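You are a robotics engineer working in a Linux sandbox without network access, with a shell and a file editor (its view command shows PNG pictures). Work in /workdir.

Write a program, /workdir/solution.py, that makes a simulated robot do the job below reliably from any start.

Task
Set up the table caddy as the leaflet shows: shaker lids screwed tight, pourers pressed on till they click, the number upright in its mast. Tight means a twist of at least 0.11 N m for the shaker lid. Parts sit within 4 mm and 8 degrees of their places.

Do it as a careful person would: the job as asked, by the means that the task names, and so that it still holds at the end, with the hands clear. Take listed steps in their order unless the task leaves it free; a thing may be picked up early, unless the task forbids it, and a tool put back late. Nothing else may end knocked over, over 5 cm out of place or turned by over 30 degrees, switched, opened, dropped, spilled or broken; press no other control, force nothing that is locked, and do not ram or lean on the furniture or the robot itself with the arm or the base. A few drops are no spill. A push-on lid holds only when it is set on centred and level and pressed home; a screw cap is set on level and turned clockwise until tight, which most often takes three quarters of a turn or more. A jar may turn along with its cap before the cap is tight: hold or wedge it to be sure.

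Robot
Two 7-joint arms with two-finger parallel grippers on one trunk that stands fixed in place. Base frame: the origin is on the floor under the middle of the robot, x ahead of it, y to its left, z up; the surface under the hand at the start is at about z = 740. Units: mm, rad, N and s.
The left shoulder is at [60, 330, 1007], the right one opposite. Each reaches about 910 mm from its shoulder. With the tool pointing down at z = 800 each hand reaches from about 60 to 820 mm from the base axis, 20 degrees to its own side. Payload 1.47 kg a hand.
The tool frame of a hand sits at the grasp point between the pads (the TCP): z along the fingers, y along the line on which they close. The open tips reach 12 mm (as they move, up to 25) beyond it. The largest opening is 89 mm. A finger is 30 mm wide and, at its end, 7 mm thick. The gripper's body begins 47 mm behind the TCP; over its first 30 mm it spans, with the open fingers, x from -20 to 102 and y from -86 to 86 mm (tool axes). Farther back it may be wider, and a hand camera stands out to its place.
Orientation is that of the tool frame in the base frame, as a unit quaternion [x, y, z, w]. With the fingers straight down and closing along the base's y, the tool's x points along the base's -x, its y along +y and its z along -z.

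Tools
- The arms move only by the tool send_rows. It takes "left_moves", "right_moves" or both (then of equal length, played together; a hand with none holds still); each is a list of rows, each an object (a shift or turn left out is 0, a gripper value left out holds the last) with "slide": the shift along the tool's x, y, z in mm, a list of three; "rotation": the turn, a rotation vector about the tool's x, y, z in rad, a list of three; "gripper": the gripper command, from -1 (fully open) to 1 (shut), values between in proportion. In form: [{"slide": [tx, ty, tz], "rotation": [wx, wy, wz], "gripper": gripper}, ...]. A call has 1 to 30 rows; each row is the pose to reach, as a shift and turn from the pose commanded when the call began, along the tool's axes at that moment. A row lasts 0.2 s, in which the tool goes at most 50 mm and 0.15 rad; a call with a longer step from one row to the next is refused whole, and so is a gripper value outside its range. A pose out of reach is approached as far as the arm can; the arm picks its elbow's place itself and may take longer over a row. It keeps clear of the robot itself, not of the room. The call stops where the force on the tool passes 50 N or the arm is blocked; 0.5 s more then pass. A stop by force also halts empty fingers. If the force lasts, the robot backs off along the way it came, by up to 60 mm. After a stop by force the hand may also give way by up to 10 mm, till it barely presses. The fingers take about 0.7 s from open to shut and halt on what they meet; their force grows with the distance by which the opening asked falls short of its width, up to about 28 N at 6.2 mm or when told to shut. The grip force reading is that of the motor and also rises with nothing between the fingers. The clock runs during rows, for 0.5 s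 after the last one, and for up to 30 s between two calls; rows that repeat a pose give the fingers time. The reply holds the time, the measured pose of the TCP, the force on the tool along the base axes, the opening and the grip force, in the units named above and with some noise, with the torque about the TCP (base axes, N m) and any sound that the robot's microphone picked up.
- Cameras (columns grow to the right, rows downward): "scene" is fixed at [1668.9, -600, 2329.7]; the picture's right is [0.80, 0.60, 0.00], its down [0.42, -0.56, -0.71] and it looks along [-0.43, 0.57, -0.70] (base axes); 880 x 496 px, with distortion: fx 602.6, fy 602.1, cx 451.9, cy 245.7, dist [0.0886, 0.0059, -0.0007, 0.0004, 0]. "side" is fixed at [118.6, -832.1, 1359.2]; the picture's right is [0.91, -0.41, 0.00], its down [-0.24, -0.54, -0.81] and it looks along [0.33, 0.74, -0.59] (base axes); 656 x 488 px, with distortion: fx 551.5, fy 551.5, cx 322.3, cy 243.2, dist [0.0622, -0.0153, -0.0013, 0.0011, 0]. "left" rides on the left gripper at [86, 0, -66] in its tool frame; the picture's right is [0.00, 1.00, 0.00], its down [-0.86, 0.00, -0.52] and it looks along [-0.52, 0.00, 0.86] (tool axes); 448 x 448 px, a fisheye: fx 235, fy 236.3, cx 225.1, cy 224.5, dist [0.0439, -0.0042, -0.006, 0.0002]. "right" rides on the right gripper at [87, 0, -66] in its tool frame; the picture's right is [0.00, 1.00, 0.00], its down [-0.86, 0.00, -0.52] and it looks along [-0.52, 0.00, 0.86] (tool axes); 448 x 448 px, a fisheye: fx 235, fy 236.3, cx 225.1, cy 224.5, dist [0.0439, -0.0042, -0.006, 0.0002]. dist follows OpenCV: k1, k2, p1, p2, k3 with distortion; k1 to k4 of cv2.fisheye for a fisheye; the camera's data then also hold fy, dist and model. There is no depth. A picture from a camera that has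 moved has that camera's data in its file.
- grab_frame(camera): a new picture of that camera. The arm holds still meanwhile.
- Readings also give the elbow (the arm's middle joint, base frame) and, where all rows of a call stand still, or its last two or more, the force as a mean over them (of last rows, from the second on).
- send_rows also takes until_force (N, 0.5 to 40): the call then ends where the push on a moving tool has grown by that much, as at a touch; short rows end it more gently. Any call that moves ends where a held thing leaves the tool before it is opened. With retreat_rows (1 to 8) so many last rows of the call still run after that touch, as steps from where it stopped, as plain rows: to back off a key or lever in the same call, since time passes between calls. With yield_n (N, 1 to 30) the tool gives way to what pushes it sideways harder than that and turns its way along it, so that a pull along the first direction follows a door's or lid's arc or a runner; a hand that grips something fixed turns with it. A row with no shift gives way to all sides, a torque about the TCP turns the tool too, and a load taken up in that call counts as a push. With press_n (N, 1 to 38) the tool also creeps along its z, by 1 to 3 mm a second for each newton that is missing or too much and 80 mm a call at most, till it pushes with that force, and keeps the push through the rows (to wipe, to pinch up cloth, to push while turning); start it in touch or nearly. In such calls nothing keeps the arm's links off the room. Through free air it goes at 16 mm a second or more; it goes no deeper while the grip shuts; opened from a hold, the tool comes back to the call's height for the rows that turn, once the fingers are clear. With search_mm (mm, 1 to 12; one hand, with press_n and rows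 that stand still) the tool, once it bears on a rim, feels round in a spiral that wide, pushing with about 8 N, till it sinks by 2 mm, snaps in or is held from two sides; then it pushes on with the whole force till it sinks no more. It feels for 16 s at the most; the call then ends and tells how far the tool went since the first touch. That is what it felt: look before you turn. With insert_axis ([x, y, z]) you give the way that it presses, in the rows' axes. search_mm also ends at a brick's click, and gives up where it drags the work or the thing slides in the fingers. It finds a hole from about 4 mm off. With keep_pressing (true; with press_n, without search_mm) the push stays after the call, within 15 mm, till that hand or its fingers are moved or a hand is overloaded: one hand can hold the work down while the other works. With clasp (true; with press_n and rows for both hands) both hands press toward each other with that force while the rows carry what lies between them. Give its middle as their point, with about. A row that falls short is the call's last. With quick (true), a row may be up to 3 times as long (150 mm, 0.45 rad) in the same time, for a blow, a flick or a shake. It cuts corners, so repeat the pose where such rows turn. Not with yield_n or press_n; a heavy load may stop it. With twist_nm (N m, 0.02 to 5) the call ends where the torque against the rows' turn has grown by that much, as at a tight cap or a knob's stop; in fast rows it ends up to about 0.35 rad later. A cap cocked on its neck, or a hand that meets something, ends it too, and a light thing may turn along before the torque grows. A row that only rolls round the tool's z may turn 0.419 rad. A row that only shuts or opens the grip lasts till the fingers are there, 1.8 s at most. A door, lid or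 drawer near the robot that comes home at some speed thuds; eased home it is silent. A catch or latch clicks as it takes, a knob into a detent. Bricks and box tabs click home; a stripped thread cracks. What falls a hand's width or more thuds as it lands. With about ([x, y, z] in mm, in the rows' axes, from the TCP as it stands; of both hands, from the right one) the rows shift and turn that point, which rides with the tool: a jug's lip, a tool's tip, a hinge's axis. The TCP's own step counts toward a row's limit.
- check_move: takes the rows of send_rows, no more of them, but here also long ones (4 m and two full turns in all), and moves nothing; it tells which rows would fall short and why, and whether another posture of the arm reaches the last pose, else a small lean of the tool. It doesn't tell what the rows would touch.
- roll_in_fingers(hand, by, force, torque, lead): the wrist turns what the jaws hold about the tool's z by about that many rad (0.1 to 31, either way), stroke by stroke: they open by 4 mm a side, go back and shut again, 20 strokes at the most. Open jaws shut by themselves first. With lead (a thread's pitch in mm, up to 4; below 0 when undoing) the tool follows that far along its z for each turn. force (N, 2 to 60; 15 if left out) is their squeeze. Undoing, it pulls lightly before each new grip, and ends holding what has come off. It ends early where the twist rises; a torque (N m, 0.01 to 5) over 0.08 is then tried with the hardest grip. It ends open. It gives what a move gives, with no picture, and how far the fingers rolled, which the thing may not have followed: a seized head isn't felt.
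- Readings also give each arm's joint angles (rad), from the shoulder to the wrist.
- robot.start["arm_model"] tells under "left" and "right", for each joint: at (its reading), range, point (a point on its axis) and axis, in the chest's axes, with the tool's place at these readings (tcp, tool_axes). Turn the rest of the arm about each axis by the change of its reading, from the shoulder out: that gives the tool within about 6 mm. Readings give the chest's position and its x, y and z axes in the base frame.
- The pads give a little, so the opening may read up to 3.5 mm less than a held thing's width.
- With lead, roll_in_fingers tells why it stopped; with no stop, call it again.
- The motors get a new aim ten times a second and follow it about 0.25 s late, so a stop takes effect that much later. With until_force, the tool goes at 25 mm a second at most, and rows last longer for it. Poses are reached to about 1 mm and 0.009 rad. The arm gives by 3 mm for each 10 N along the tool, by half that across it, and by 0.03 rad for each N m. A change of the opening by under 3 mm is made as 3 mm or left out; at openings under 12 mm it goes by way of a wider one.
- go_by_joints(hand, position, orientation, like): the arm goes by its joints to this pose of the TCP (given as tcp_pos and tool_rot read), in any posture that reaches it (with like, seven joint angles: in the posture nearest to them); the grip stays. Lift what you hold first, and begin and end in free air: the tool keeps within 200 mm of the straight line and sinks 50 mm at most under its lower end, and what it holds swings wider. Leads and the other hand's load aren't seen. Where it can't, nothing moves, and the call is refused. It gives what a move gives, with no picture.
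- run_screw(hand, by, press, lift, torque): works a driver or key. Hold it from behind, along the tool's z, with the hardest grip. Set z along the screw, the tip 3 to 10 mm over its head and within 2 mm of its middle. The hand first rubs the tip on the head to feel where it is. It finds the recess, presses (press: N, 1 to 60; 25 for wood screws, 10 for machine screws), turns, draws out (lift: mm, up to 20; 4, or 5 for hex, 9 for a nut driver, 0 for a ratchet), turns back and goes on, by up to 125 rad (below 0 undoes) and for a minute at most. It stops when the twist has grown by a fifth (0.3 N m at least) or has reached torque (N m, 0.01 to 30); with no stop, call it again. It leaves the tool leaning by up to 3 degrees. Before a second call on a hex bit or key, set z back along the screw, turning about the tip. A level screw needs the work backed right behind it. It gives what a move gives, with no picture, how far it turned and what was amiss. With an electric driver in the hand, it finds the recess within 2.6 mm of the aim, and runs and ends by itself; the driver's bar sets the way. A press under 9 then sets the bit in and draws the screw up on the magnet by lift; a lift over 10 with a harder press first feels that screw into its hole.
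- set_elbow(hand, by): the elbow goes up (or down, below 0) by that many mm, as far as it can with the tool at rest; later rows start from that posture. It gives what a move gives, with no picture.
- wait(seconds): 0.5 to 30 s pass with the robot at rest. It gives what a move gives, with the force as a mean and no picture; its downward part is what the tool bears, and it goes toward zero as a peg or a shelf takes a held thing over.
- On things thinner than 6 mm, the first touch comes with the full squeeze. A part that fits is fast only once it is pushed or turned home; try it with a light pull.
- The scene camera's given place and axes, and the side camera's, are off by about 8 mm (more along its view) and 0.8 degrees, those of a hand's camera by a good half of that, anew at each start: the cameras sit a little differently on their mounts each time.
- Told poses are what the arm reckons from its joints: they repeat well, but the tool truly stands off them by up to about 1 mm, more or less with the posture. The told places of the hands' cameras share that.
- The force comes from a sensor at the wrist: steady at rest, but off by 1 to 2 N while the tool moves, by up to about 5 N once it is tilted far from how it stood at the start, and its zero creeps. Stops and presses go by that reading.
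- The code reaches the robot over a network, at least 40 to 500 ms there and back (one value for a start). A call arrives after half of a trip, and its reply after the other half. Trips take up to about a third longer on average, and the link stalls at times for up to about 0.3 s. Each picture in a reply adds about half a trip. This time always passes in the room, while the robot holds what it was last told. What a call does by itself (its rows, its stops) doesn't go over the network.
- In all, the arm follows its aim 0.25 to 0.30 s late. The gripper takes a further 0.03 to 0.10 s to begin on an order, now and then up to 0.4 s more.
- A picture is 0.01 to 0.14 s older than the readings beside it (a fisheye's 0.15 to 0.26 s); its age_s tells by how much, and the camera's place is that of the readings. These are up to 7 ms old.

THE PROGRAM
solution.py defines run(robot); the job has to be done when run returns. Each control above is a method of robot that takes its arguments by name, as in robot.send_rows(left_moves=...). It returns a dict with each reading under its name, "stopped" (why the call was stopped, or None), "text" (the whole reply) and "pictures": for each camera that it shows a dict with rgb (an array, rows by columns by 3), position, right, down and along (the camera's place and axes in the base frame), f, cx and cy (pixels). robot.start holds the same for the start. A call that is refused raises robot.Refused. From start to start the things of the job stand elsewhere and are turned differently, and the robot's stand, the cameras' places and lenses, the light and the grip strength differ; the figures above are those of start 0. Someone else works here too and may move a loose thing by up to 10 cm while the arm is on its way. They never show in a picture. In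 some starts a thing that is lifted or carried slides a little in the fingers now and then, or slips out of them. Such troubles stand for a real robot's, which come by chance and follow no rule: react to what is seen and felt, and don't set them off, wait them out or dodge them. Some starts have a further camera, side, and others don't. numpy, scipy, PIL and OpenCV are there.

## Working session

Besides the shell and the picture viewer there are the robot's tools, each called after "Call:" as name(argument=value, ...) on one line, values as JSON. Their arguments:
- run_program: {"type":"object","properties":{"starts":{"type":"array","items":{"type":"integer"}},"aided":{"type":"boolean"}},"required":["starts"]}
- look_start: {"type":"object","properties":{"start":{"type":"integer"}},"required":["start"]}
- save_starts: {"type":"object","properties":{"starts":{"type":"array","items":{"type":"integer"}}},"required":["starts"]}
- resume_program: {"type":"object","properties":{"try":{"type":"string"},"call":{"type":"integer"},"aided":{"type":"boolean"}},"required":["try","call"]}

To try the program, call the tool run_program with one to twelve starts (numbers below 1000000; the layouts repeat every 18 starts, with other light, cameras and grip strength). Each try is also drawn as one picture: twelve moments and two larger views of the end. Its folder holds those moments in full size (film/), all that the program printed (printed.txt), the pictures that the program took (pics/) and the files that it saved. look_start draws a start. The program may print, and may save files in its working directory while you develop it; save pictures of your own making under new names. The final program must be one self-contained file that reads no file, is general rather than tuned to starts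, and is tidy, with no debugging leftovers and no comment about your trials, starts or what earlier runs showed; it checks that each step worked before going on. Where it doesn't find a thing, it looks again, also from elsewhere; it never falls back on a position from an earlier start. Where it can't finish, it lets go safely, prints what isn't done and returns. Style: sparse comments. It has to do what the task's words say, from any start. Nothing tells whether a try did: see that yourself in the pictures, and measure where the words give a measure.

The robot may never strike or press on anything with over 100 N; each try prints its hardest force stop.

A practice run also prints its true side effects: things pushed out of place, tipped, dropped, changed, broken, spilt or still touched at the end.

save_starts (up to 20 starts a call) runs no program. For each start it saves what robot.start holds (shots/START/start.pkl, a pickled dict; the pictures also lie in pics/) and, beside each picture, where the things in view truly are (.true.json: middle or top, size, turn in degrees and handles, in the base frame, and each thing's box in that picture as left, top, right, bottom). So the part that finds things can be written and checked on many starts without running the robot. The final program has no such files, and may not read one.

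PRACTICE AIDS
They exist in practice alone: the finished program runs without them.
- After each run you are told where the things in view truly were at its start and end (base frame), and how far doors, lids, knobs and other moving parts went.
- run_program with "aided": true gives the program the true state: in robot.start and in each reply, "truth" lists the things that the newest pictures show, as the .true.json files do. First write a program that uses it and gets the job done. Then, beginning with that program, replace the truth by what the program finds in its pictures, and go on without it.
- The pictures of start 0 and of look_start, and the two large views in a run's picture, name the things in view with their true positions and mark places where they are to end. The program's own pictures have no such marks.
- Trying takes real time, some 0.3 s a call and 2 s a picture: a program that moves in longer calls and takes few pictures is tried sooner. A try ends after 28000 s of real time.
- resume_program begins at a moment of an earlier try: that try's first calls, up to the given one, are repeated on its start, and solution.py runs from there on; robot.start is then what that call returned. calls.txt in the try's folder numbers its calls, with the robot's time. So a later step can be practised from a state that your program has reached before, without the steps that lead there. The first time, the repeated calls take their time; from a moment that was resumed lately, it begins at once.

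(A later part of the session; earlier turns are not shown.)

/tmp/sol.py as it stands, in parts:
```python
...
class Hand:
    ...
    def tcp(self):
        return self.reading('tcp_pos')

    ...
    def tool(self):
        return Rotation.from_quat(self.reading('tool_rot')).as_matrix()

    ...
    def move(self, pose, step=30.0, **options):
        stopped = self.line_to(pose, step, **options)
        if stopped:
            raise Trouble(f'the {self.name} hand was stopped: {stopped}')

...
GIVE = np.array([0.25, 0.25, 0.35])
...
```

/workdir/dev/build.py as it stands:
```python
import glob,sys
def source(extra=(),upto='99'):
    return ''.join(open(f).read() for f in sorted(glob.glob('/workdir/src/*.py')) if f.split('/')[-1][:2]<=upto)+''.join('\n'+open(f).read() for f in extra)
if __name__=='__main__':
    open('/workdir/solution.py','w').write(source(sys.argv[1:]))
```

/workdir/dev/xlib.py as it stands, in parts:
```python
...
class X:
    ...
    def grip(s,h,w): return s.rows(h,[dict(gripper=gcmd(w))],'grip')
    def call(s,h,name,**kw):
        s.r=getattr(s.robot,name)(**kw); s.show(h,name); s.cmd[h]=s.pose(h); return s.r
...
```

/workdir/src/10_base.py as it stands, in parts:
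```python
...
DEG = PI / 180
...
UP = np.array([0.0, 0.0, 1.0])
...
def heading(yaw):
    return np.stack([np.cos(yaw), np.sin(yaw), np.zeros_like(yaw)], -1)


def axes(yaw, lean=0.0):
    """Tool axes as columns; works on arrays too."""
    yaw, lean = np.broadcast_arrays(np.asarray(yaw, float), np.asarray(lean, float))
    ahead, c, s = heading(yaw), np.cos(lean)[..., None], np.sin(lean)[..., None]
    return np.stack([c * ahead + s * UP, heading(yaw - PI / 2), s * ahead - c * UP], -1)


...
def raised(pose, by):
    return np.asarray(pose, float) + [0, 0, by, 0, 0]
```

```bash
cd /workdir && sed -n 176,182p runs/025_start1/calls.txt | cut -c1-200; cat > dev/x1.py <<'EOF'
np.set_printoptions(precision=2,suppress=True,linewidth=200)
def run(robot):
    F=open('notes.txt','w')
    def note(*a): print(*a,file=F,flush=True)
    h=Hand(robot,'right')
    foot=np.array([597.5,33.,748.])
    lidc=lambda: h.tcp+h.tool@[0,0,18]
    home=h.tcp.copy(); 
    def goto(p,R,n=3,**k):
        o,t=h.aim; return h.call([{'slide':((p-o)@t).tolist(),'rotation':Rotation.from_matrix(t.T@R).as_rotvec().tolist()}]*n,**k)
    for mode,tilt,lat,press in [('lean',3,3,5),('lean',6,3,5),('lean',6,5,5),('lean',6,0,3),('roll',3,3,5),('roll',6,3,5),('roll',6,0,3),('lean',-6,-4,5)]:
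        h.grip(60); p=np.r_[home,130*DEG,0]; h.move(p,10); rest=h.wrench
        h.call([{'gripper':1}]); note('---',mode,tilt,lat,press,'w',h.opening,h.wrench-rest)
        way=heading(130*DEG) if mode=='lean' else heading(40*DEG)
        pivot=np.r_[home[:2],760.]
        shift=np.zeros(3)
        seq=[(tilt*k/3,0) for k in (1,2,3,3,3)]+[(tilt,a) for a in range(3,40,3)]
        for t,a in seq:
            T=Rotation.from_rotvec(np.cross(UP,way)*t*DEG).as_matrix()
            st=goto(pivot+T@(home-pivot)+shift,T@axes((130-a)*DEG,0))
            L=h.wrench-rest; M=L[3:]+np.cross(h.tcp-lidc(),L[:3])/1000
            note(t,a,'d',h.tcp-home,'F',L[:3],'Flat %.1f'%(L[:3]@way),'Mt %.2f'%(M@np.cross(UP,way)),'twist %.3f %.3f'%(M[2],M@T[:,2]),h.opening,st,h.reply.get('heard') or '')
            if M@T[:,2]>0.24: break
            shift=np.clip(shift+np.clip(GIVE*(L[:3]-(press*UP-lat*way)),-1.5,1.5),[-7,-7,-5],[7,7,2])
        goto(pivot+T@(home-pivot),T@axes((130-a+3)*DEG,0)); goto(home,axes((130-a+3)*DEG,0))
    h.grip(60); h.move(raised(h.pose,50))
EOF
python3 dev/build.py dev/x1.py
```

```text
176 304.0 s send_rows
177 305.0 s send_rows
178 307.4 s send_rows
179 308.8 s send_rows
180 310.0 s send_rows
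181 311.1 s send_rows
182 312.3 s send_rows
```

Call:
resume_program(try="025_start1", call=178, aided=true)

```text
start 1: the program ran to its end; ended at 534 s after 186 calls; force stops 0; side effects: none; picture: runs/026_start1/film.png
truly, at the start (base frame, mm): table caddy middle [629.0, -37.0, 756.0], turned -91.0 degrees; cheese shaker middle [749.0, -54.0, 777.0], turned 104.0 degrees; chili shaker middle [596.0, 263.0, 777.0], turned 101.0 degrees; herb shaker middle [720.0, 145.0, 777.0], turned 130.0 degrees; oil cruet middle [488.0, -92.0, 793.0], turned 13.0 degrees; vinegar cruet middle [559.0, 170.0, 793.0], turned -119.0 degrees; number mast middle [722.0, -267.0, 815.0], turned -110.0 degrees; table number card middle [693.0, -346.0, 776.0], turned -110.0 degrees; shaker lid middle [441.0, 86.0, 749.0], turned -144.0 degrees; shaker lid middle [574.0, -315.0, 749.0], turned 63.0 degrees; shaker lid middle [483.0, -210.0, 749.0], turned -44.0 degrees; pourer middle [466.0, -442.0, 755.0], turned -171.0 degrees; pourer middle [572.0, -199.0, 755.0], turned -145.0 degrees; number holder middle [707.0, -309.0, 751.0], turned -110.0 degrees
truly, at the end (base frame, mm): table caddy middle [629.0, -36.0, 756.0], turned -91.0 degrees; cheese shaker middle [596.0, 32.0, 785.0], turned 120.0 degrees; chili shaker middle [595.0, -36.0, 785.0], turned 101.0 degrees; herb shaker middle [594.0, -103.0, 785.0], turned 110.0 degrees; oil cruet middle [488.0, -92.0, 793.0], turned 13.0 degrees; vinegar cruet middle [559.0, 170.0, 793.0], turned -119.0 degrees; number mast middle [722.0, -267.0, 815.0], turned -110.0 degrees; table number card middle [693.0, -346.0, 776.0], turned -110.0 degrees; shaker lid middle [596.0, 32.0, 819.0], turned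 81.0 degrees; shaker lid middle [574.0, -315.0, 749.0], turned 63.0 degrees; shaker lid middle [483.0, -210.0, 749.0], turned -44.0 degrees; pourer middle [466.0, -442.0, 755.0], turned -171.0 degrees; pourer middle [572.0, -199.0, 755.0], turned -145.0 degrees; caddy leaflet middle [898.0, 19.0, 873.0], turned -90.0 degrees; portion collar middle [540.0, 480.0, 746.0], turned -90.0 degrees; number holder middle [707.0, -309.0, 751.0], turned -110.0 degrees
```

```bash
cd /workdir && cat runs/026_start1/notes.txt | sed 's/  */ /g' | cut -c1-120
```

```text
--- lean 3 3 5 w 46.4 [ 0.03 0.11 0.22 0.01 -0.01 0. ]
1.0 0 d [-0.9 1.1 -0.4] F [ 0.18 -0.1 0.43] Flat -0.2 Mt 0.03 twist -0.010 -0.010 46.4 
2.0 0 d [-1.7 2. -0.1] F [ 0.17 -1.89 3.05] Flat -1.6 Mt -0.00 twist -0.019 -0.016 46.4 
3.0 0 d [-2.4 2.4 0.2] F [ 0.42 -2.39 3.66] Flat -2.1 Mt -0.04 twist -0.029 -0.028 46.4 
3.0 0 d [-2.5 2.4 0.2] F [ 0.39 -2.63 3.93] Flat -2.3 Mt -0.00 twist -0.019 -0.017 46.4 
3.0 0 d [-2.7 2.3 0.2] F [ 0.72 -2.24 4.62] Flat -2.2 Mt 0.02 twist -0.019 -0.017 46.4 
3 3 d [-3.2 2. 0.3] F [ 0.13 -2.96 5.41] Flat -2.4 Mt -0.00 twist 0.052 0.057 46.4 
3 6 d [-3.5 1.9 0.3] F [ 0.99 -2.41 4.89] Flat -2.5 Mt 0.01 twist 0.051 0.057 46.4 
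3 9 d [-3.5 1.9 0.3] F [ 1.69 -2.98 4.98] Flat -3.4 Mt -0.01 twist 0.071 0.079 46.4 
3 12 d [-3.6 1.9 0.3] F [ 0.46 -3.06 5.46] Flat -2.6 Mt -0.00 twist 0.031 0.040 46.4 
3 15 d [-3.9 1.7 0. ] F [ 1.75 -1.8 3.6 ] Flat -2.5 Mt 0.04 twist 0.040 0.046 46.4 
3 18 d [-4. 1.8 0. ] F [ 0.72 -3.18 5.3 ] Flat -2.9 Mt 0.10 twist 0.031 0.037 46.4 
3 21 d [-3.9 1.5 -0.1] F [ 1.15 -2.85 4.92] Flat -2.9 Mt 0.02 twist 0.071 0.076 46.4 
3 24 d [-4. 1.4 -0.1] F [ 1.03 -2.35 5.03] Flat -2.5 Mt 0.07 twist 0.061 0.068 46.4 
3 27 d [-4. 1.2 -0.1] F [ 1.4 -2.72 5.22] Flat -3.0 Mt 0.04 twist 0.051 0.056 46.4 
3 30 d [-4.3 1.5 0.1] F [ 1.32 -2.64 5.33] Flat -2.9 Mt 0.09 twist 0.061 0.068 46.4 
3 33 d [-4.3 1.3 0. ] F [ 1.62 -3.07 5.11] Flat -3.4 Mt 0.08 twist 0.061 0.067 46.4 
3 36 d [-4.8 1.4 0.2] F [ 1.68 -2.72 5.35] Flat -3.2 Mt -0.01 twist 0.051 0.057 46.4 
3 39 d [-4.8 1.1 0.1] F [ 1.47 -2.59 5.21] Flat -2.9 Mt 0.06 twist 0.051 0.056 46.4 
--- lean 6 3 5 w 46.7 [-0.1 -0.24 0.03 0.04 -0.02 0. ]
2.0 0 d [-1.6 1.6 0.2] F [ 0.04 -0.51 0.79] Flat -0.4 Mt -0.06 twist 0.010 0.009 46.7 
4.0 0 d [-3.2 2.9 0.7] F [ 0.2 -2.72 4.06] Flat -2.2 Mt -0.10 twist -0.008 -0.002 46.7 
6.0 0 d [-4.6 4.5 1.3] F [-0.13 -3.04 5.17] Flat -2.2 Mt -0.03 twist 0.004 0.001 46.7 
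6.0 0 d [-4.8 4.4 1.4] F [ 0.91 -2.64 5.17] Flat -2.6 Mt -0.04 twist 0.002 0.000 46.7 
6.0 0 d [-4.8 4.4 1.4] F [ 0.8 -2.63 5.1 ] Flat -2.5 Mt -0.00 twist 0.002 -0.005 46.7 
6 3 d [-5.5 4.3 1.1] F [ 0.66 -3.51 5.53] Flat -3.1 Mt -0.03 twist 0.023 0.027 46.7 
6 6 d [-5.7 3.8 1.1] F [ 1.63 -2.65 3.61] Flat -3.1 Mt -0.02 twist 0.071 0.066 46.7 
6 9 d [-5.7 3.9 1.1] F [ 0.96 -3.34 5.49] Flat -3.2 Mt 0.00 twist 0.053 0.056 46.7 
6 12 d [-5.8 3.3 1.2] F [ 0.5 -2.7 5.58] Flat -2.4 Mt 0.03 twist 0.043 0.050 46.7 
6 15 d [-6.1 3.7 1.3] F [ 1.56 -2.35 5.32] Flat -2.8 Mt 0.05 twist 0.051 0.052 46.7 
6 18 d [-6.1 3.6 1.3] F [ 1.6 -2.91 5.37] Flat -3.3 Mt 0.05 twist 0.051 0.050 46.7 
6 21 d [-6.5 3.7 1.4] F [ 1.87 -2.31 4.09] Flat -3.0 Mt 0.02 twist 0.040 0.035 46.7 
6 24 d [-6.4 3.4 1.3] F [ 1.01 -2.09 5.12] Flat -2.3 Mt 0.04 twist 0.031 0.036 46.7 
6 27 d [-6.9 3.7 1.4] F [ 1.12 -2.54 5.15] Flat -2.7 Mt 0.04 twist 0.042 0.043 46.7 
6 30 d [-6.9 3.5 1.3] F [ 1.59 -2.32 5.31] Flat -2.8 Mt 0.00 twist 0.061 0.060 46.7 
6 33 d [-6.9 3.8 1.4] F [ 1.77 -2.07 5.07] Flat -2.7 Mt -0.02 twist 0.040 0.040 46.7 
6 36 d [-6.6 3.7 1.3] F [ 1.82 -2.22 4.94] Flat -2.9 Mt -0.04 twist 0.040 0.042 46.7 
6 39 d [-6.9 3.9 1.4] F [ 1.51 -1.79 4.71] Flat -2.3 Mt 0.08 twist 0.040 0.039 46.7 
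--- lean 6 5 5 w 46.7 [-0.05 0.02 0.1 0. -0.02 -0.01]
2.0 0 d [-1.4 1.5 0.5] F [-0.16 -1.43 2.35] Flat -1.0 Mt 0.03 twist -0.029 -0.029 46.7 
4.0 0 d [-2.9 3.3 1.3] F [ 0.64 -3.56 4.56] Flat -3.1 Mt -0.04 twist -0.018 -0.016 46.7 
6.0 0 d [-4.3 4.6 1.8] F [ 2.06 -3.39 5.11] Flat -3.9 Mt 0.12 twist -0.019 -0.025 46.7 
6.0 0 d [-4.4 4.7 1.8] F [ 2.03 -3.28 5.08] Flat -3.8 Mt 0.09 twist -0.019 -0.023 46.7 
6.0 0 d [-4.4 4.8 1.8] F [ 1.93 -3.24 5.12] Flat -3.7 Mt 0.14 twist -0.019 -0.021 46.7 
6 3 d [-5.7 4.9 1.9] F [ 1.49 -3.3 5. ] Flat -3.5 Mt 0.03 twist -0.018 -0.014 46.7 
6 6 d [-6.1 4.6 2. ] F [ 1.25 -3.26 4.81] Flat -3.3 Mt 0.03 twist 0.012 0.013 46.7 
6 9 d [-6.3 5.2 2.2] F [ 1.02 -3.95 6.08] Flat -3.7 Mt 0.05 twist -0.037 -0.033 46.7 
6 12 d [-6.9 5.4 2.2] F [ 1.63 -2.83 4.66] Flat -3.2 Mt 0.09 twist 0.001 0.000 46.7 
6 15 d [-7.6 6. 2.3] F [ 1.19 -2.96 5.76] Flat -3.0 Mt 0.06 twist 0.002 -0.001 46.7 
6 18 d [-7.8 6.1 2.3] F [ 1.92 -2.9 4.58] Flat -3.5 Mt 0.01 twist 0.061 0.053 46.7 
6 21 d [-7.7 6.3 2.3] F [ 1.54 -3.29 5.69] Flat -3.5 Mt 0.02 twist 0.072 0.067 46.7 
6 24 d [-8.1 6. 2.2] F [ 3.65 -2.12 3.43] Flat -4.0 Mt 0.02 twist 0.118 0.095 46.7 
6 27 d [-7.5 7.1 1.8] F [ 2.42 -2.09 5.13] Flat -3.2 Mt 0.05 twist 0.059 0.044 46.4 
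6 30 d [-8.1 7.6 2.1] F [ 4.16 -1.61 3.97] Flat -3.9 Mt 0.07 twist 0.127 0.102 46.4 
6 33 d [-7.5 8.2 2. ] F [ 2.38 -3.08 5.4 ] Flat -3.9 Mt 0.06 twist 0.091 0.075 46.4 
6 36 d [-7.8 8. 1.9] F [ 3.86 -1.94 4.67] Flat -4.0 Mt -0.04 twist 0.117 0.099 46.4 
6 39 d [-7.1 8.5 1.9] F [ 2.91 -3.21 5.33] Flat -4.3 Mt 0.08 twist 0.110 0.093 46.4 
--- lean 6 0 3 w 46.7 [-0.11 -0.05 0.02 0.02 -0.02 -0.01]
2.0 0 d [-2. 2. 0.3] F [ 0.17 -0.02 0.4 ] Flat -0.1 Mt -0.04 twist -0.020 -0.019 46.7 
4.0 0 d [-3.6 4.3 0.9] F [-0.4 -0.44 2.11] Flat -0.1 Mt -0.01 twist 0.001 0.003 46.7 
6.0 0 d [-4.7 5.4 0.8] F [-0.28 -0.43 3.08] Flat -0.1 Mt 0.00 twist 0.001 0.012 46.7 
6.0 0 d [-4.7 5. 0.8] F [-0.34 -0.15 3.52] Flat 0.1 Mt -0.02 twist -0.009 -0.011 46.7 
6.0 0 d [-4.7 5. 0.7] F [-0.19 -0.04 3.5 ] Flat 0.1 Mt -0.03 twist -0.010 -0.008 46.7 
6 3 d [-5.3 5. 0.9] F [-0.63 -0.71 3.18] Flat -0.1 Mt -0.05 twist 0.012 0.016 46.7 
6 6 d [-5.7 4.7 0.8] F [-0.34 -1.46 3.28] Flat -0.9 Mt -0.00 twist 0.012 0.027 46.7 
6 9 d [-5.5 4.5 0.8] F [-0.57 -0.96 2.97] Flat -0.4 Mt -0.03 twist 0.022 0.028 46.7 
6 12 d [-5.5 4.1 0.8] F [-1.01 -0.93 3.37] Flat -0.1 Mt 0.01 twist 0.012 0.030 46.7 
6 15 d [-5.7 4. 0.8] F [-0.55 -0.9 3.14] Flat -0.3 Mt 0.04 twist 0.022 0.030 46.7 
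6 18 d [-5.9 3.8 0.6] F [-1.21 -1.07 3.58] Flat -0.0 Mt -0.03 twist 0.023 0.041 46.7 
6 21 d [-6.2 4.1 0.8] F [-0.2 -0.5 2.13] Flat -0.3 Mt 0.03 twist 0.031 0.037 46.7 
6 24 d [-5.9 4. 0.7] F [-0.9 -0.73 3.38] Flat 0.0 Mt 0.01 twist 0.022 0.029 46.7 
6 27 d [-6.1 3.6 0.8] F [0.8 0.28 3.12] Flat -0.3 Mt 0.03 twist 0.029 0.036 46.7 
6 30 d [-5.9 3.6 0.7] F [ 0.34 -0.41 3.23] Flat -0.5 Mt 0.04 twist 0.040 0.042 46.7 
6 33 d [-5.8 3.5 0.7] F [-1.09 -0.86 3.92] Flat 0.0 Mt -0.03 twist 0.022 0.039 46.7 
6 36 d [-6.5 2.9 0.9] F [1.2 0.87 2.03] Flat -0.1 Mt 0.03 twist -0.003 -0.003 46.7 
6 39 d [-6.5 3.2 0.9] F [ 0.49 -0.79 3.68] Flat -0.9 Mt 0.06 twist -0.010 0.003 46.7 
--- roll 3 3 5 w 46.7 [ 0. 0.14 -0.01 -0.01 0.04 0. ]
1.0 0 d [0.5 0.8 0.6] F [-0.35 -0.22 0.73] Flat -0.4 Mt -0.04 twist 0.010 0.011 46.7 
2.0 0 d [1.9 1.7 0.9] F [-1.13 -0.7 3.81] Flat -1.3 Mt 0.02 twist 0.000 -0.001 46.7 
3.0 0 d [2.8 2.7 1.1] F [-2.98 -2.02 5.58] Flat -3.6 Mt 0.04 twist -0.010 -0.011 46.7 
3.0 0 d [2.8 2.7 1.1] F [-3.07 -2.1 5.69] Flat -3.7 Mt 0.02 twist -0.010 -0.010 46.7 
3.0 0 d [2.8 2.7 1.1] F [-3.06 -2.07 5.67] Flat -3.7 Mt 0.04 twist 0.000 0.001 46.7 
3 3 d [2.5 3.3 1.1] F [-2.06 -1.09 3.81] Flat -2.3 Mt -0.06 twist 0.020 0.020 46.7 
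3 6 d [2.5 3.4 1.1] F [-2.58 -1.3 5.17] Flat -2.8 Mt -0.00 twist 0.081 0.083 46.7 
3 9 d [2.5 3.1 1.1] F [-2.52 -2.12 5.35] Flat -3.3 Mt 0.03 twist 0.100 0.099 46.7 
3 12 d [2.5 2.8 1.1] F [-2.78 -2.19 5.37] Flat -3.5 Mt -0.01 twist 0.080 0.082 46.7 
3 15 d [2.3 2.8 1.1] F [-2.25 -2.14 5.34] Flat -3.1 Mt 0.04 twist 0.069 0.071 46.7 
3 18 d [2.4 3.1 1.1] F [-2.35 -1.55 3.67] Flat -2.8 Mt -0.01 twist 0.040 0.040 46.7 
3 21 d [2.3 2.9 1.1] F [-2.69 -1.8 5.13] Flat -3.2 Mt -0.01 twist 0.080 0.076 46.7 
3 24 d [2.2 3.2 1.1] F [-2.59 -1.82 5.07] Flat -3.2 Mt -0.01 twist 0.070 0.071 46.7 
3 27 d [2.3 3.2 1.1] F [-2.17 -2.03 5.14] Flat -3.0 Mt -0.03 twist 0.050 0.053 46.7 
3 30 d [2.2 3.1 1.1] F [-2.35 -2.42 5.14] Flat -3.4 Mt -0.01 twist 0.089 0.092 46.7 
3 33 d [1.9 2.8 0.9] F [-2.75 -1.72 4.96] Flat -3.2 Mt 0.01 twist 0.080 0.082 46.7 
3 36 d [2.1 2.7 1. ] F [-2.19 -2.07 4.82] Flat -3.0 Mt 0.01 twist 0.080 0.079 46.7 
3 39 d [1.9 2.9 0.9] F [-2.38 -1.79 5.09] Flat -3.0 Mt 0.02 twist 0.050 0.052 46.7 
--- roll 6 3 5 w 46.4 [-0.2 -0.2 0.17 0.02 0. 0. ]
2.0 0 d [1.7 1.1 0.6] F [-0.54 -0.72 1.87] Flat -0.9 Mt -0.07 twist 0.010 0.012 46.4 
4.0 0 d [4.2 2.9 1.4] F [-1.47 -1.76 5.47] Flat -2.3 Mt -0.03 twist 0.029 0.029 46.4 
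6.0 0 d [5.9 4.4 1.8] F [-2.68 -2.37 6.09] Flat -3.6 Mt 0.00 twist 0.019 0.026 46.4 
6.0 0 d [6. 4.4 1.8] F [-2.56 -2.28 6.02] Flat -3.4 Mt 0.01 twist 0.019 0.028 46.4 
6.0 0 d [5.9 4.3 1.8] F [-1.88 -1.73 5.33] Flat -2.6 Mt -0.03 twist 0.009 0.018 46.4 
6 3 d [5.5 4.9 1.8] F [-2.81 -1.71 4.81] Flat -3.3 Mt -0.02 twist 0.051 0.065 46.4 
6 6 d [5.6 4.9 1.6] F [-1.81 -1.63 5.43] Flat -2.4 Mt -0.05 twist 0.060 0.065 46.4 
6 9 d [6.1 4.9 1.7] F [-1.75 -2.52 4.24] Flat -3.0 Mt 0.00 twist 0.048 0.049 46.4 
6 12 d [5.7 4.8 1.7] F [-2.98 -1.86 6.05] Flat -3.5 Mt 0.04 twist 0.061 0.066 46.4 
6 15 d [5.5 4.9 1.7] F [-1.65 -0.93 3.95] Flat -1.9 Mt -0.05 twist 0.031 0.034 46.4 
6 18 d [5.7 4.8 1.7] F [-3.78 -2.81 6.06] Flat -4.7 Mt 0.08 twist 0.110 0.117 46.4 
6 21 d [5.3 4.5 1.6] F [-1.68 -1.42 3.95] Flat -2.2 Mt -0.00 twist 0.050 0.052 46.4 
6 24 d [5.9 4.4 1.7] F [-3.2 -2.69 5.81] Flat -4.2 Mt 0.03 twist 0.119 0.118 46.4 
6 27 d [5.5 4.5 1.7] F [-2.54 -2.19 4.79] Flat -3.4 Mt 0.00 twist 0.050 0.053 46.4 
6 30 d [5.3 4.8 1.8] F [-1.36 -1.18 4.32] Flat -1.8 Mt -0.04 twist 0.040 0.043 46.4 
6 33 d [5.4 4.5 1.7] F [-3.27 -2.87 6.59] Flat -4.3 Mt 0.08 twist 0.059 0.064 46.4 
6 36 d [5. 4.6 1.7] F [-2.1 -1.69 4.56] Flat -2.7 Mt 0.05 twist 0.040 0.045 46.4 
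6 39 d [5. 5. 1.8] F [-2.85 -1.79 4.97] Flat -3.3 Mt 0.04 twist 0.081 0.082 46.4 
--- roll 6 0 3 w 46.7 [ 0.01 -0.03 0.13 0.02 0. 0. ]
2.0 0 d [1.8 1.6 0.4] F [ 0.07 -0.35 0.18] Flat -0.2 Mt -0.14 twist -0.010 -0.009 46.7 
4.0 0 d [4.1 3.4 0.8] F [-0.41 -0.5 3.11] Flat -0.6 Mt -0.15 twist -0.000 0.002 46.7 
6.0 0 d [5.9 4.6 1.2] F [-0.29 -0.02 3.58] Flat -0.2 Mt -0.16 twist 0.010 0.013 46.7 
6.0 0 d [5.9 4.6 1.2] F [-0.39 0. 3.42] Flat -0.3 Mt -0.14 twist 0.010 0.013 46.7 
6.0 0 d [5.9 4.6 1.2] F [-0.33 -0.06 3.38] Flat -0.3 Mt -0.19 twist 0.000 0.004 46.7 
6 3 d [5.3 5.5 1.5] F [-0.12 0.69 2.65] Flat 0.4 Mt -0.17 twist 0.011 0.014 46.7 
6 6 d [5.1 5.4 1.5] F [-0.42 -0.87 3.14] Flat -0.9 Mt -0.10 twist 0.039 0.043 46.7 
6 9 d [5.5 4.8 1.6] F [-0.7 -0.95 3.15] Flat -1.1 Mt -0.06 twist 0.029 0.034 46.7 
6 12 d [5.4 4.8 1.6] F [-0.28 -0.04 3.13] Flat -0.2 Mt -0.09 twist 0.050 0.050 46.7 
6 15 d [4.9 5. 1.5] F [-0.14 -0.03 3.05] Flat -0.1 Mt -0.19 twist 0.010 0.015 46.7 
6 18 d [4.9 5.1 1.6] F [-0.24 0.2 3.21] Flat -0.1 Mt -0.15 twist 0.021 0.025 46.7 
6 21 d [4.8 5.3 1.6] F [-0.51 -0.12 3.45] Flat -0.5 Mt -0.18 twist 0.020 0.023 46.7 
6 24 d [5. 5.1 1.6] F [-1.6 -0.39 3.88] Flat -1.5 Mt -0.08 twist 0.031 0.037 46.7 
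6 27 d [4.8 5. 1.6] F [0.64 0.34 3.01] Flat 0.7 Mt -0.20 twist 0.030 0.031 46.7 
6 30 d [5.3 4.9 1.6] F [-0.35 -0.8 3.54] Flat -0.8 Mt -0.11 twist 0.049 0.050 46.7 
6 33 d [4.8 4.6 1.5] F [0.11 0.16 3.08] Flat 0.2 Mt -0.15 twist 0.030 0.035 46.7 
6 36 d [4.8 4.6 1.5] F [-0.08 -0.04 3.25] Flat -0.1 Mt -0.13 twist 0.020 0.025 46.7 
6 39 d [4.6 4.2 1.6] F [-0.21 -0.44 2.5 ] Flat -0.4 Mt -0.06 twist 0.020 0.024 46.7 
--- lean -6 -4 5 w 46.4 [-0.12 -0.3 0.15 0. -0.01 0. ]
-2.0 0 d [ 1.6 -2.2 0.6] F [-0.15 -0.02 0.48] Flat 0.1 Mt 0.07 twist -0.010 -0.010 46.4 
-4.0 0 d [ 3.1 -4. 0.9] F [-2.23 0.53 3.83] Flat 1.8 Mt 0.10 twist -0.022 -0.027 46.4 
-6.0 0 d [ 4.6 -5.7 1.2] F [-2.07 1.43 4.36] Flat 2.4 Mt 0.03 twist -0.001 -0.005 46.4 
-6.0 0 d [ 4.6 -5.7 1.2] F [-1.91 0.99 5.36] Flat 2.0 Mt 0.04 twist -0.002 -0.005 46.4 
-6.0 0 d [ 4.7 -5.8 1.2] F [-2.39 1.57 5.36] Flat 2.7 Mt 0.01 twist -0.002 -0.006 46.4 
-6 3 d [ 5.1 -5.6 1.3] F [-2.34 1.94 5.03] Flat 3.0 Mt 0.01 twist 0.049 0.053 46.4 
-6 6 d [ 5.1 -6. 1.3] F [-2.04 2.44 4.98] Flat 3.2 Mt -0.04 twist 0.030 0.035 46.4 
-6 9 d [ 5.4 -5.9 1.3] F [-1.88 2.65 4.66] Flat 3.2 Mt -0.01 twist 0.050 0.059 46.4 
-6 12 d [ 5.3 -5.8 1.3] F [-0.82 2.91 4.02] Flat 2.8 Mt -0.04 twist 0.052 0.058 46.4 
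-6 15 d [ 5.3 -5.5 1.3] F [-3.21 2.96 4.78] Flat 4.3 Mt -0.05 twist 0.089 0.085 46.4 
-6 18 d [ 5.1 -5.9 1.3] F [-2.22 3. 4.51] Flat 3.7 Mt -0.01 twist 0.060 0.067 46.4 
-6 21 d [ 5.3 -5.7 1.3] F [-3.71 1.69 6.57] Flat 3.7 Mt -0.03 twist 0.077 0.070 46.4 
-6 24 d [ 5.4 -5.9 1.4] F [-2.59 3.01 4.8 ] Flat 4.0 Mt 0.01 twist 0.070 0.069 46.4 
-6 27 d [ 5. -6.2 1.4] F [-1.89 3.24 5.28] Flat 3.7 Mt -0.01 twist 0.051 0.051 46.4 
-6 30 d [ 5.4 -6.2 1.4] F [-2.83 2.39 5.3 ] Flat 3.6 Mt -0.02 twist 0.028 0.022 46.4 
-6 33 d [ 5.3 -6.8 1.5] F [-2.07 3.05 5.03] Flat 3.7 Mt -0.04 twist 0.040 0.043 46.4 
-6 36 d [ 5.2 -6.8 1.6] F [-1.74 2.33 4.91] Flat 2.9 Mt -0.02 twist 0.060 0.059 46.4 
-6 39 d [ 5.1 -6.5 1.5] F [-2.99 2.18 5.77] Flat 3.6 Mt -0.03 twist 0.128 0.116 46.4 
```

```bash
cd /workdir && cat > dev/x1.py <<'EOF'
np.set_printoptions(precision=1,suppress=True,linewidth=200)
def run(robot):
    F=open('notes.txt','w')
    def note(*a): print(*a,file=F,flush=True)
    h=Hand(robot,'right')
    lidc=lambda: h.tcp+h.tool@[0,0,18]
    home=h.tcp.copy(); 
    def goto(p,R,n=3,**k):
        o,t=h.aim; return h.call([{'slide':((p-o)@t).tolist(),'rotation':Rotation.from_matrix(t.T@R).as_rotvec().tolist()}]*n,**k)
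    def tr():
        T=robot.grab_frame(camera='right')['truth']
        return [(t['name'][:6],np.round(t['centre'],1).tolist(),t['tilt'],t['yaw']) for t in T if t['name'] in('cheese shaker','table caddy') or t['name']=='shaker lid' and t['centre'][2]>800]
    for mode,tilt,lat,press in [('roll',14,0,3),('roll',10,4.5,3),('lean',10,4.5,3),('lean',14,4.5,3)]:
        h.grip(60); p=np.r_[home,130*DEG,0]; h.move(p,10); rest=h.wrench
        h.call([{'gripper':1}]); note('---',mode,tilt,lat,press,'w',h.opening,h.wrench-rest)
        way=heading(130*DEG) if mode=='lean' else heading(40*DEG)
        pivot=np.r_[home[:2],760.]
        shift=np.zeros(3)
        seq=[(k,0) for k in range(2,tilt+1,2)]+[(tilt,0)]*2+[(tilt,a) for a in range(3,28,3)]
        for t,a in seq:
            T=Rotation.from_rotvec(np.cross(UP,way)*t*DEG).as_matrix()
            st=goto(pivot+T@(home-pivot)+shift,T@axes((130-a)*DEG,0))
            L=h.wrench-rest; M=L[3:]+np.cross(h.tcp-lidc(),L[:3])/1000
            note(t,a,'d',h.tcp-home,'Fz %.1f'%L[2],'Flat %.1f'%(L[:3]@way),'Mt %.2f'%(M@np.cross(UP,way)),'twist %.3f'%(M@T[:,2]),h.opening,st,h.reply.get('heard') or '')
            if M@T[:,2]>0.24: break
            shift=np.clip(shift+np.clip(GIVE*(L[:3]-(press*UP-lat*way)),-1.5,1.5),[-12,-12,-5],[12,12,4])
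        note(tr())
        for k in (1,.66,.33,0):
            T=Rotation.from_rotvec(np.cross(UP,way)*t*k*DEG).as_matrix()
            goto(pivot+T@(home-pivot)+shift*k,T@axes((130-a+3)*DEG,0),1)
    h.grip(60); h.move(raised(h.pose,50)); note(tr())
EOF
python3 dev/build.py dev/x1.py
```

```text
(no output)
```

Call:
resume_program(try="025_start1", call=178, aided=true)

```text
start 1: the program ran to its end; ended at 402 s after 88 calls; force stops 0; side effects: none; picture: runs/027_start1/film.png
truly, at the start (base frame, mm): table caddy middle [629.0, -37.0, 756.0], turned -91.0 degrees; cheese shaker middle [749.0, -54.0, 777.0], turned 104.0 degrees; chili shaker middle [596.0, 263.0, 777.0], turned 101.0 degrees; herb shaker middle [720.0, 145.0, 777.0], turned 130.0 degrees; oil cruet middle [488.0, -92.0, 793.0], turned 13.0 degrees; vinegar cruet middle [559.0, 170.0, 793.0], turned -119.0 degrees; number mast middle [722.0, -267.0, 815.0], turned -110.0 degrees; table number card middle [693.0, -346.0, 776.0], turned -110.0 degrees; shaker lid middle [441.0, 86.0, 749.0], turned -144.0 degrees; shaker lid middle [574.0, -315.0, 749.0], turned 63.0 degrees; shaker lid middle [483.0, -210.0, 749.0], turned -44.0 degrees; pourer middle [466.0, -442.0, 755.0], turned -171.0 degrees; pourer middle [572.0, -199.0, 755.0], turned -145.0 degrees; number holder middle [707.0, -309.0, 751.0], turned -110.0 degrees
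truly, at the end (base frame, mm): table caddy middle [628.0, -35.0, 756.0], turned -91.0 degrees; cheese shaker middle [594.0, 34.0, 785.0], turned 9.0 degrees; chili shaker middle [594.0, -34.0, 785.0], turned 101.0 degrees; herb shaker middle [592.0, -102.0, 785.0], turned 109.0 degrees; oil cruet middle [488.0, -92.0, 793.0], turned 13.0 degrees; vinegar cruet middle [559.0, 170.0, 793.0], turned -119.0 degrees; number mast middle [722.0, -267.0, 815.0], turned -110.0 degrees; table number card middle [693.0, -346.0, 776.0], turned -110.0 degrees; shaker lid middle [594.0, 34.0, 819.0], turned -30.0 degrees; shaker lid middle [574.0, -315.0, 749.0], turned 63.0 degrees; shaker lid middle [483.0, -210.0, 749.0], turned -44.0 degrees; pourer middle [466.0, -442.0, 755.0], turned -171.0 degrees; pourer middle [572.0, -199.0, 755.0], turned -145.0 degrees; caddy leaflet middle [898.0, 19.0, 873.0], turned -90.0 degrees; number holder middle [707.0, -309.0, 751.0], turned -110.0 degrees; portion collar middle [540.0, 480.0, 746.0], turned -90.0 degrees
```

```bash
cd /workdir && cat runs/027_start1/notes.txt | sed 's/  */ /g' | cut -c1-190
```

```text
--- roll 14 0 3 w 46.4 [ 0. 0.1 0.2 0. -0. 0. ]
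2 0 d [ 1.7 1.3 -0.1] Fz 0.7 Flat 0.1 Mt -0.04 twist -0.002 46.4 
4 0 d [3.4 2.9 0.4] Fz 2.7 Flat -1.2 Mt 0.03 twist 0.030 46.4 
6 0 d [5. 4.3 1. ] Fz 4.3 Flat -2.3 Mt -0.04 twist -0.009 46.4 
8 0 d [7.1 5.8 1.2] Fz 5.4 Flat -2.7 Mt -0.05 twist 0.036 46.4 
10 0 d [8.7 6.6 1.5] Fz 5.4 Flat -4.5 Mt -0.15 twist 0.048 46.4 
12 0 d [9.6 8. 1.1] Fz 4.1 Flat -5.8 Mt -0.38 twist 0.118 46.4 
14 0 d [11. 9. 0.8] Fz 3.2 Flat -2.3 Mt -0.47 twist 0.083 46.4 
14 0 d [10.8 9.1 0.9] Fz 2.4 Flat -0.6 Mt -0.51 twist 0.131 46.4 
14 0 d [10.8 9.2 0.9] Fz 1.3 Flat 1.5 Mt -0.49 twist 0.086 46.4 
14 3 d [10.5 9.7 0.7] Fz 3.2 Flat 0.9 Mt -0.39 twist 0.157 46.4 
14 6 d [10.3 9.9 0.6] Fz 2.9 Flat 0.5 Mt -0.38 twist 0.186 46.4 
14 9 d [10. 9.8 0.5] Fz 2.9 Flat 2.6 Mt -0.48 twist 0.185 46.4 
14 12 d [9.8 9.6 0.7] Fz 4.3 Flat 1.5 Mt -0.40 twist 0.180 46.4 
14 15 d [9.5 9.8 0.6] Fz 4.5 Flat -0.9 Mt -0.36 twist 0.198 46.4 
14 18 d [9.2 9.5 0.3] Fz 3.6 Flat -1.1 Mt -0.36 twist 0.314 46.4 
[('table ', [629.0, -35.0, 756.0], 0, -91.0), ('cheese', [598.0, 37.0, 788.0], 10, 28.0), ('shaker', [602.0, 41.0, 822.0], 10, -11.0)]
--- roll 10 4.5 3 w 46.7 [ 1.5 0.7 1.3 0. -0.1 -0. ]
2 0 d [-0.1 0.3 0. ] Fz 2.3 Flat 1.1 Mt -0.16 twist 0.010 46.7 
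4 0 d [2.3 2.4 0.8] Fz 4.9 Flat -1.3 Mt -0.08 twist 0.005 46.7 
6 0 d [5.1 4.7 1.5] Fz 5.1 Flat -1.3 Mt 0.04 twist 0.009 46.7 
8 0 d [7.7 6.6 1.8] Fz 5.8 Flat -2.3 Mt 0.03 twist 0.030 46.7 
10 0 d [9.4 8.1 2.2] Fz 4.6 Flat -2.6 Mt 0.02 twist 0.025 46.7 
10 0 d [9.5 8.2 2.2] Fz 4.7 Flat -4.0 Mt 0.05 twist 0.042 46.7 
10 0 d [9.5 8.3 2.2] Fz 4.8 Flat -3.9 Mt 0.06 twist 0.044 46.7 
10 3 d [8.9 9.2 2.2] Fz 3.6 Flat -5.2 Mt -0.06 twist 0.299 46.7 
[('table ', [629.0, -35.0, 756.0], 0, -92.0), ('cheese', [598.0, 37.0, 788.0], 9, 27.0), ('shaker', [601.0, 41.0, 821.0], 9, -11.0)]
--- lean 10 4.5 3 w 46.7 [ 1.3 1.1 1.1 0.1 -0.1 0. ]
2 0 d [-3.5 0.5 0.5] Fz 2.5 Flat -1.0 Mt -0.03 twist -0.012 46.7 
4 0 d [-4.2 2.5 0.7] Fz 4.2 Flat -2.0 Mt 0.02 twist 0.042 46.7 
6 0 d [-5.7 4.5 1.4] Fz 4.4 Flat -3.1 Mt 0.01 twist 0.037 46.7 
8 0 d [-7.1 6.5 1.9] Fz 4.4 Flat -2.7 Mt 0.04 twist 0.024 46.7 
10 0 d [-8.7 8.4 2.1] Fz 4.2 Flat -3.6 Mt 0.02 twist -0.018 46.7 
10 0 d [-8.7 8.4 2.1] Fz 4.2 Flat -3.3 Mt 0.02 twist -0.021 46.7 
10 0 d [-8.7 8.6 2.1] Fz 3.9 Flat -3.7 Mt 0.02 twist -0.006 46.7 
10 3 d [-8.8 8.4 2.2] Fz 4.5 Flat -3.9 Mt -0.02 twist 0.190 46.7 
10 6 d [-9.4 9.2 2.3] Fz 2.8 Flat -3.8 Mt 0.03 twist 0.154 46.7 
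10 9 d [-9.2 9.4 2.2] Fz 2.5 Flat -4.2 Mt -0.06 twist 0.139 46.7 
10 12 d [-9.5 9.6 2.1] Fz 2.9 Flat -3.9 Mt -0.07 twist 0.095 46.7 
10 15 d [-9. 9.9 1.8] Fz 3.0 Flat -3.1 Mt -0.06 twist 0.068 46.7 
10 18 d [-9.3 9.4 1.7] Fz 3.2 Flat -3.4 Mt 0.03 twist 0.061 46.7 
10 21 d [-9.5 9.8 1.8] Fz 3.2 Flat -3.4 Mt 0.06 twist -0.001 46.7 
10 24 d [-10.2 10.8 1.6] Fz 3.1 Flat -3.1 Mt 0.04 twist 0.012 46.7 
10 27 d [-10.5 11.2 1.7] Fz 2.9 Flat -2.1 Mt 0.12 twist 0.011 46.7 
[('table ', [629.0, -35.0, 756.0], 0, -92.0), ('cheese', [592.0, 36.0, 788.0], 10, 10.0), ('shaker', [588.0, 40.0, 821.0], 10, -29.0)]
--- lean 14 4.5 3 w 47.3 [0.4 0.1 1.7 0. 0. 0. ]
2 0 d [-3.4 0.9 0.6] Fz 2.9 Flat -0.6 Mt -0.08 twist 0.010 47.3 
4 0 d [-5.6 2.7 0.9] Fz 3.0 Flat -0.9 Mt -0.02 twist 0.004 47.3 
6 0 d [-6.8 5.1 1.3] Fz 4.7 Flat -2.6 Mt -0.06 twist 0.038 47.3 
8 0 d [-8.2 6.5 1.6] Fz 3.9 Flat -3.1 Mt -0.01 twist 0.016 47.3 
10 0 d [-9.7 8.9 2. ] Fz 5.0 Flat -3.5 Mt -0.03 twist -0.006 47.3 
12 0 d [-11.3 10.7 2.3] Fz 5.7 Flat -3.3 Mt -0.04 twist 0.009 47.3 
14 0 d [-12.1 11.7 2.2] Fz 4.0 Flat -5.5 Mt -0.07 twist -0.022 47.3 
14 0 d [-12.1 11.7 2.2] Fz 4.1 Flat -5.0 Mt -0.10 twist -0.002 47.3 
14 0 d [-12.1 11.7 2.2] Fz 4.1 Flat -5.0 Mt -0.07 twist 0.004 47.3 
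14 3 d [-12.5 12.1 2. ] Fz 3.2 Flat -4.6 Mt -0.03 twist 0.233 47.3 
14 6 d [-12.6 12.8 1.7] Fz 2.8 Flat -3.9 Mt -0.12 twist 0.203 46.7 
14 9 d [-12.9 13.6 1.6] Fz 2.2 Flat -3.7 Mt -0.05 twist 0.185 46.7 
14 12 d [-13.6 14.4 1.3] Fz 1.7 Flat -2.9 Mt -0.10 twist 0.118 46.4 
14 15 d [-13.6 14.9 1.1] Fz 2.8 Flat -2.6 Mt -0.14 twist 0.259 46.1 
[('table ', [628.0, -35.0, 756.0], 0, -92.0), ('cheese', [592.0, 36.0, 788.0], 10, 8.0), ('shaker', [587.0, 40.0, 822.0], 10, -31.0)]
[('table ', [628.0, -35.0, 756.0], 0, -91.0), ('cheese', [594.0, 34.0, 785.0], 0, 9.0), ('shaker', [594.0, 34.0, 819.0], 0, -30.0)]
```

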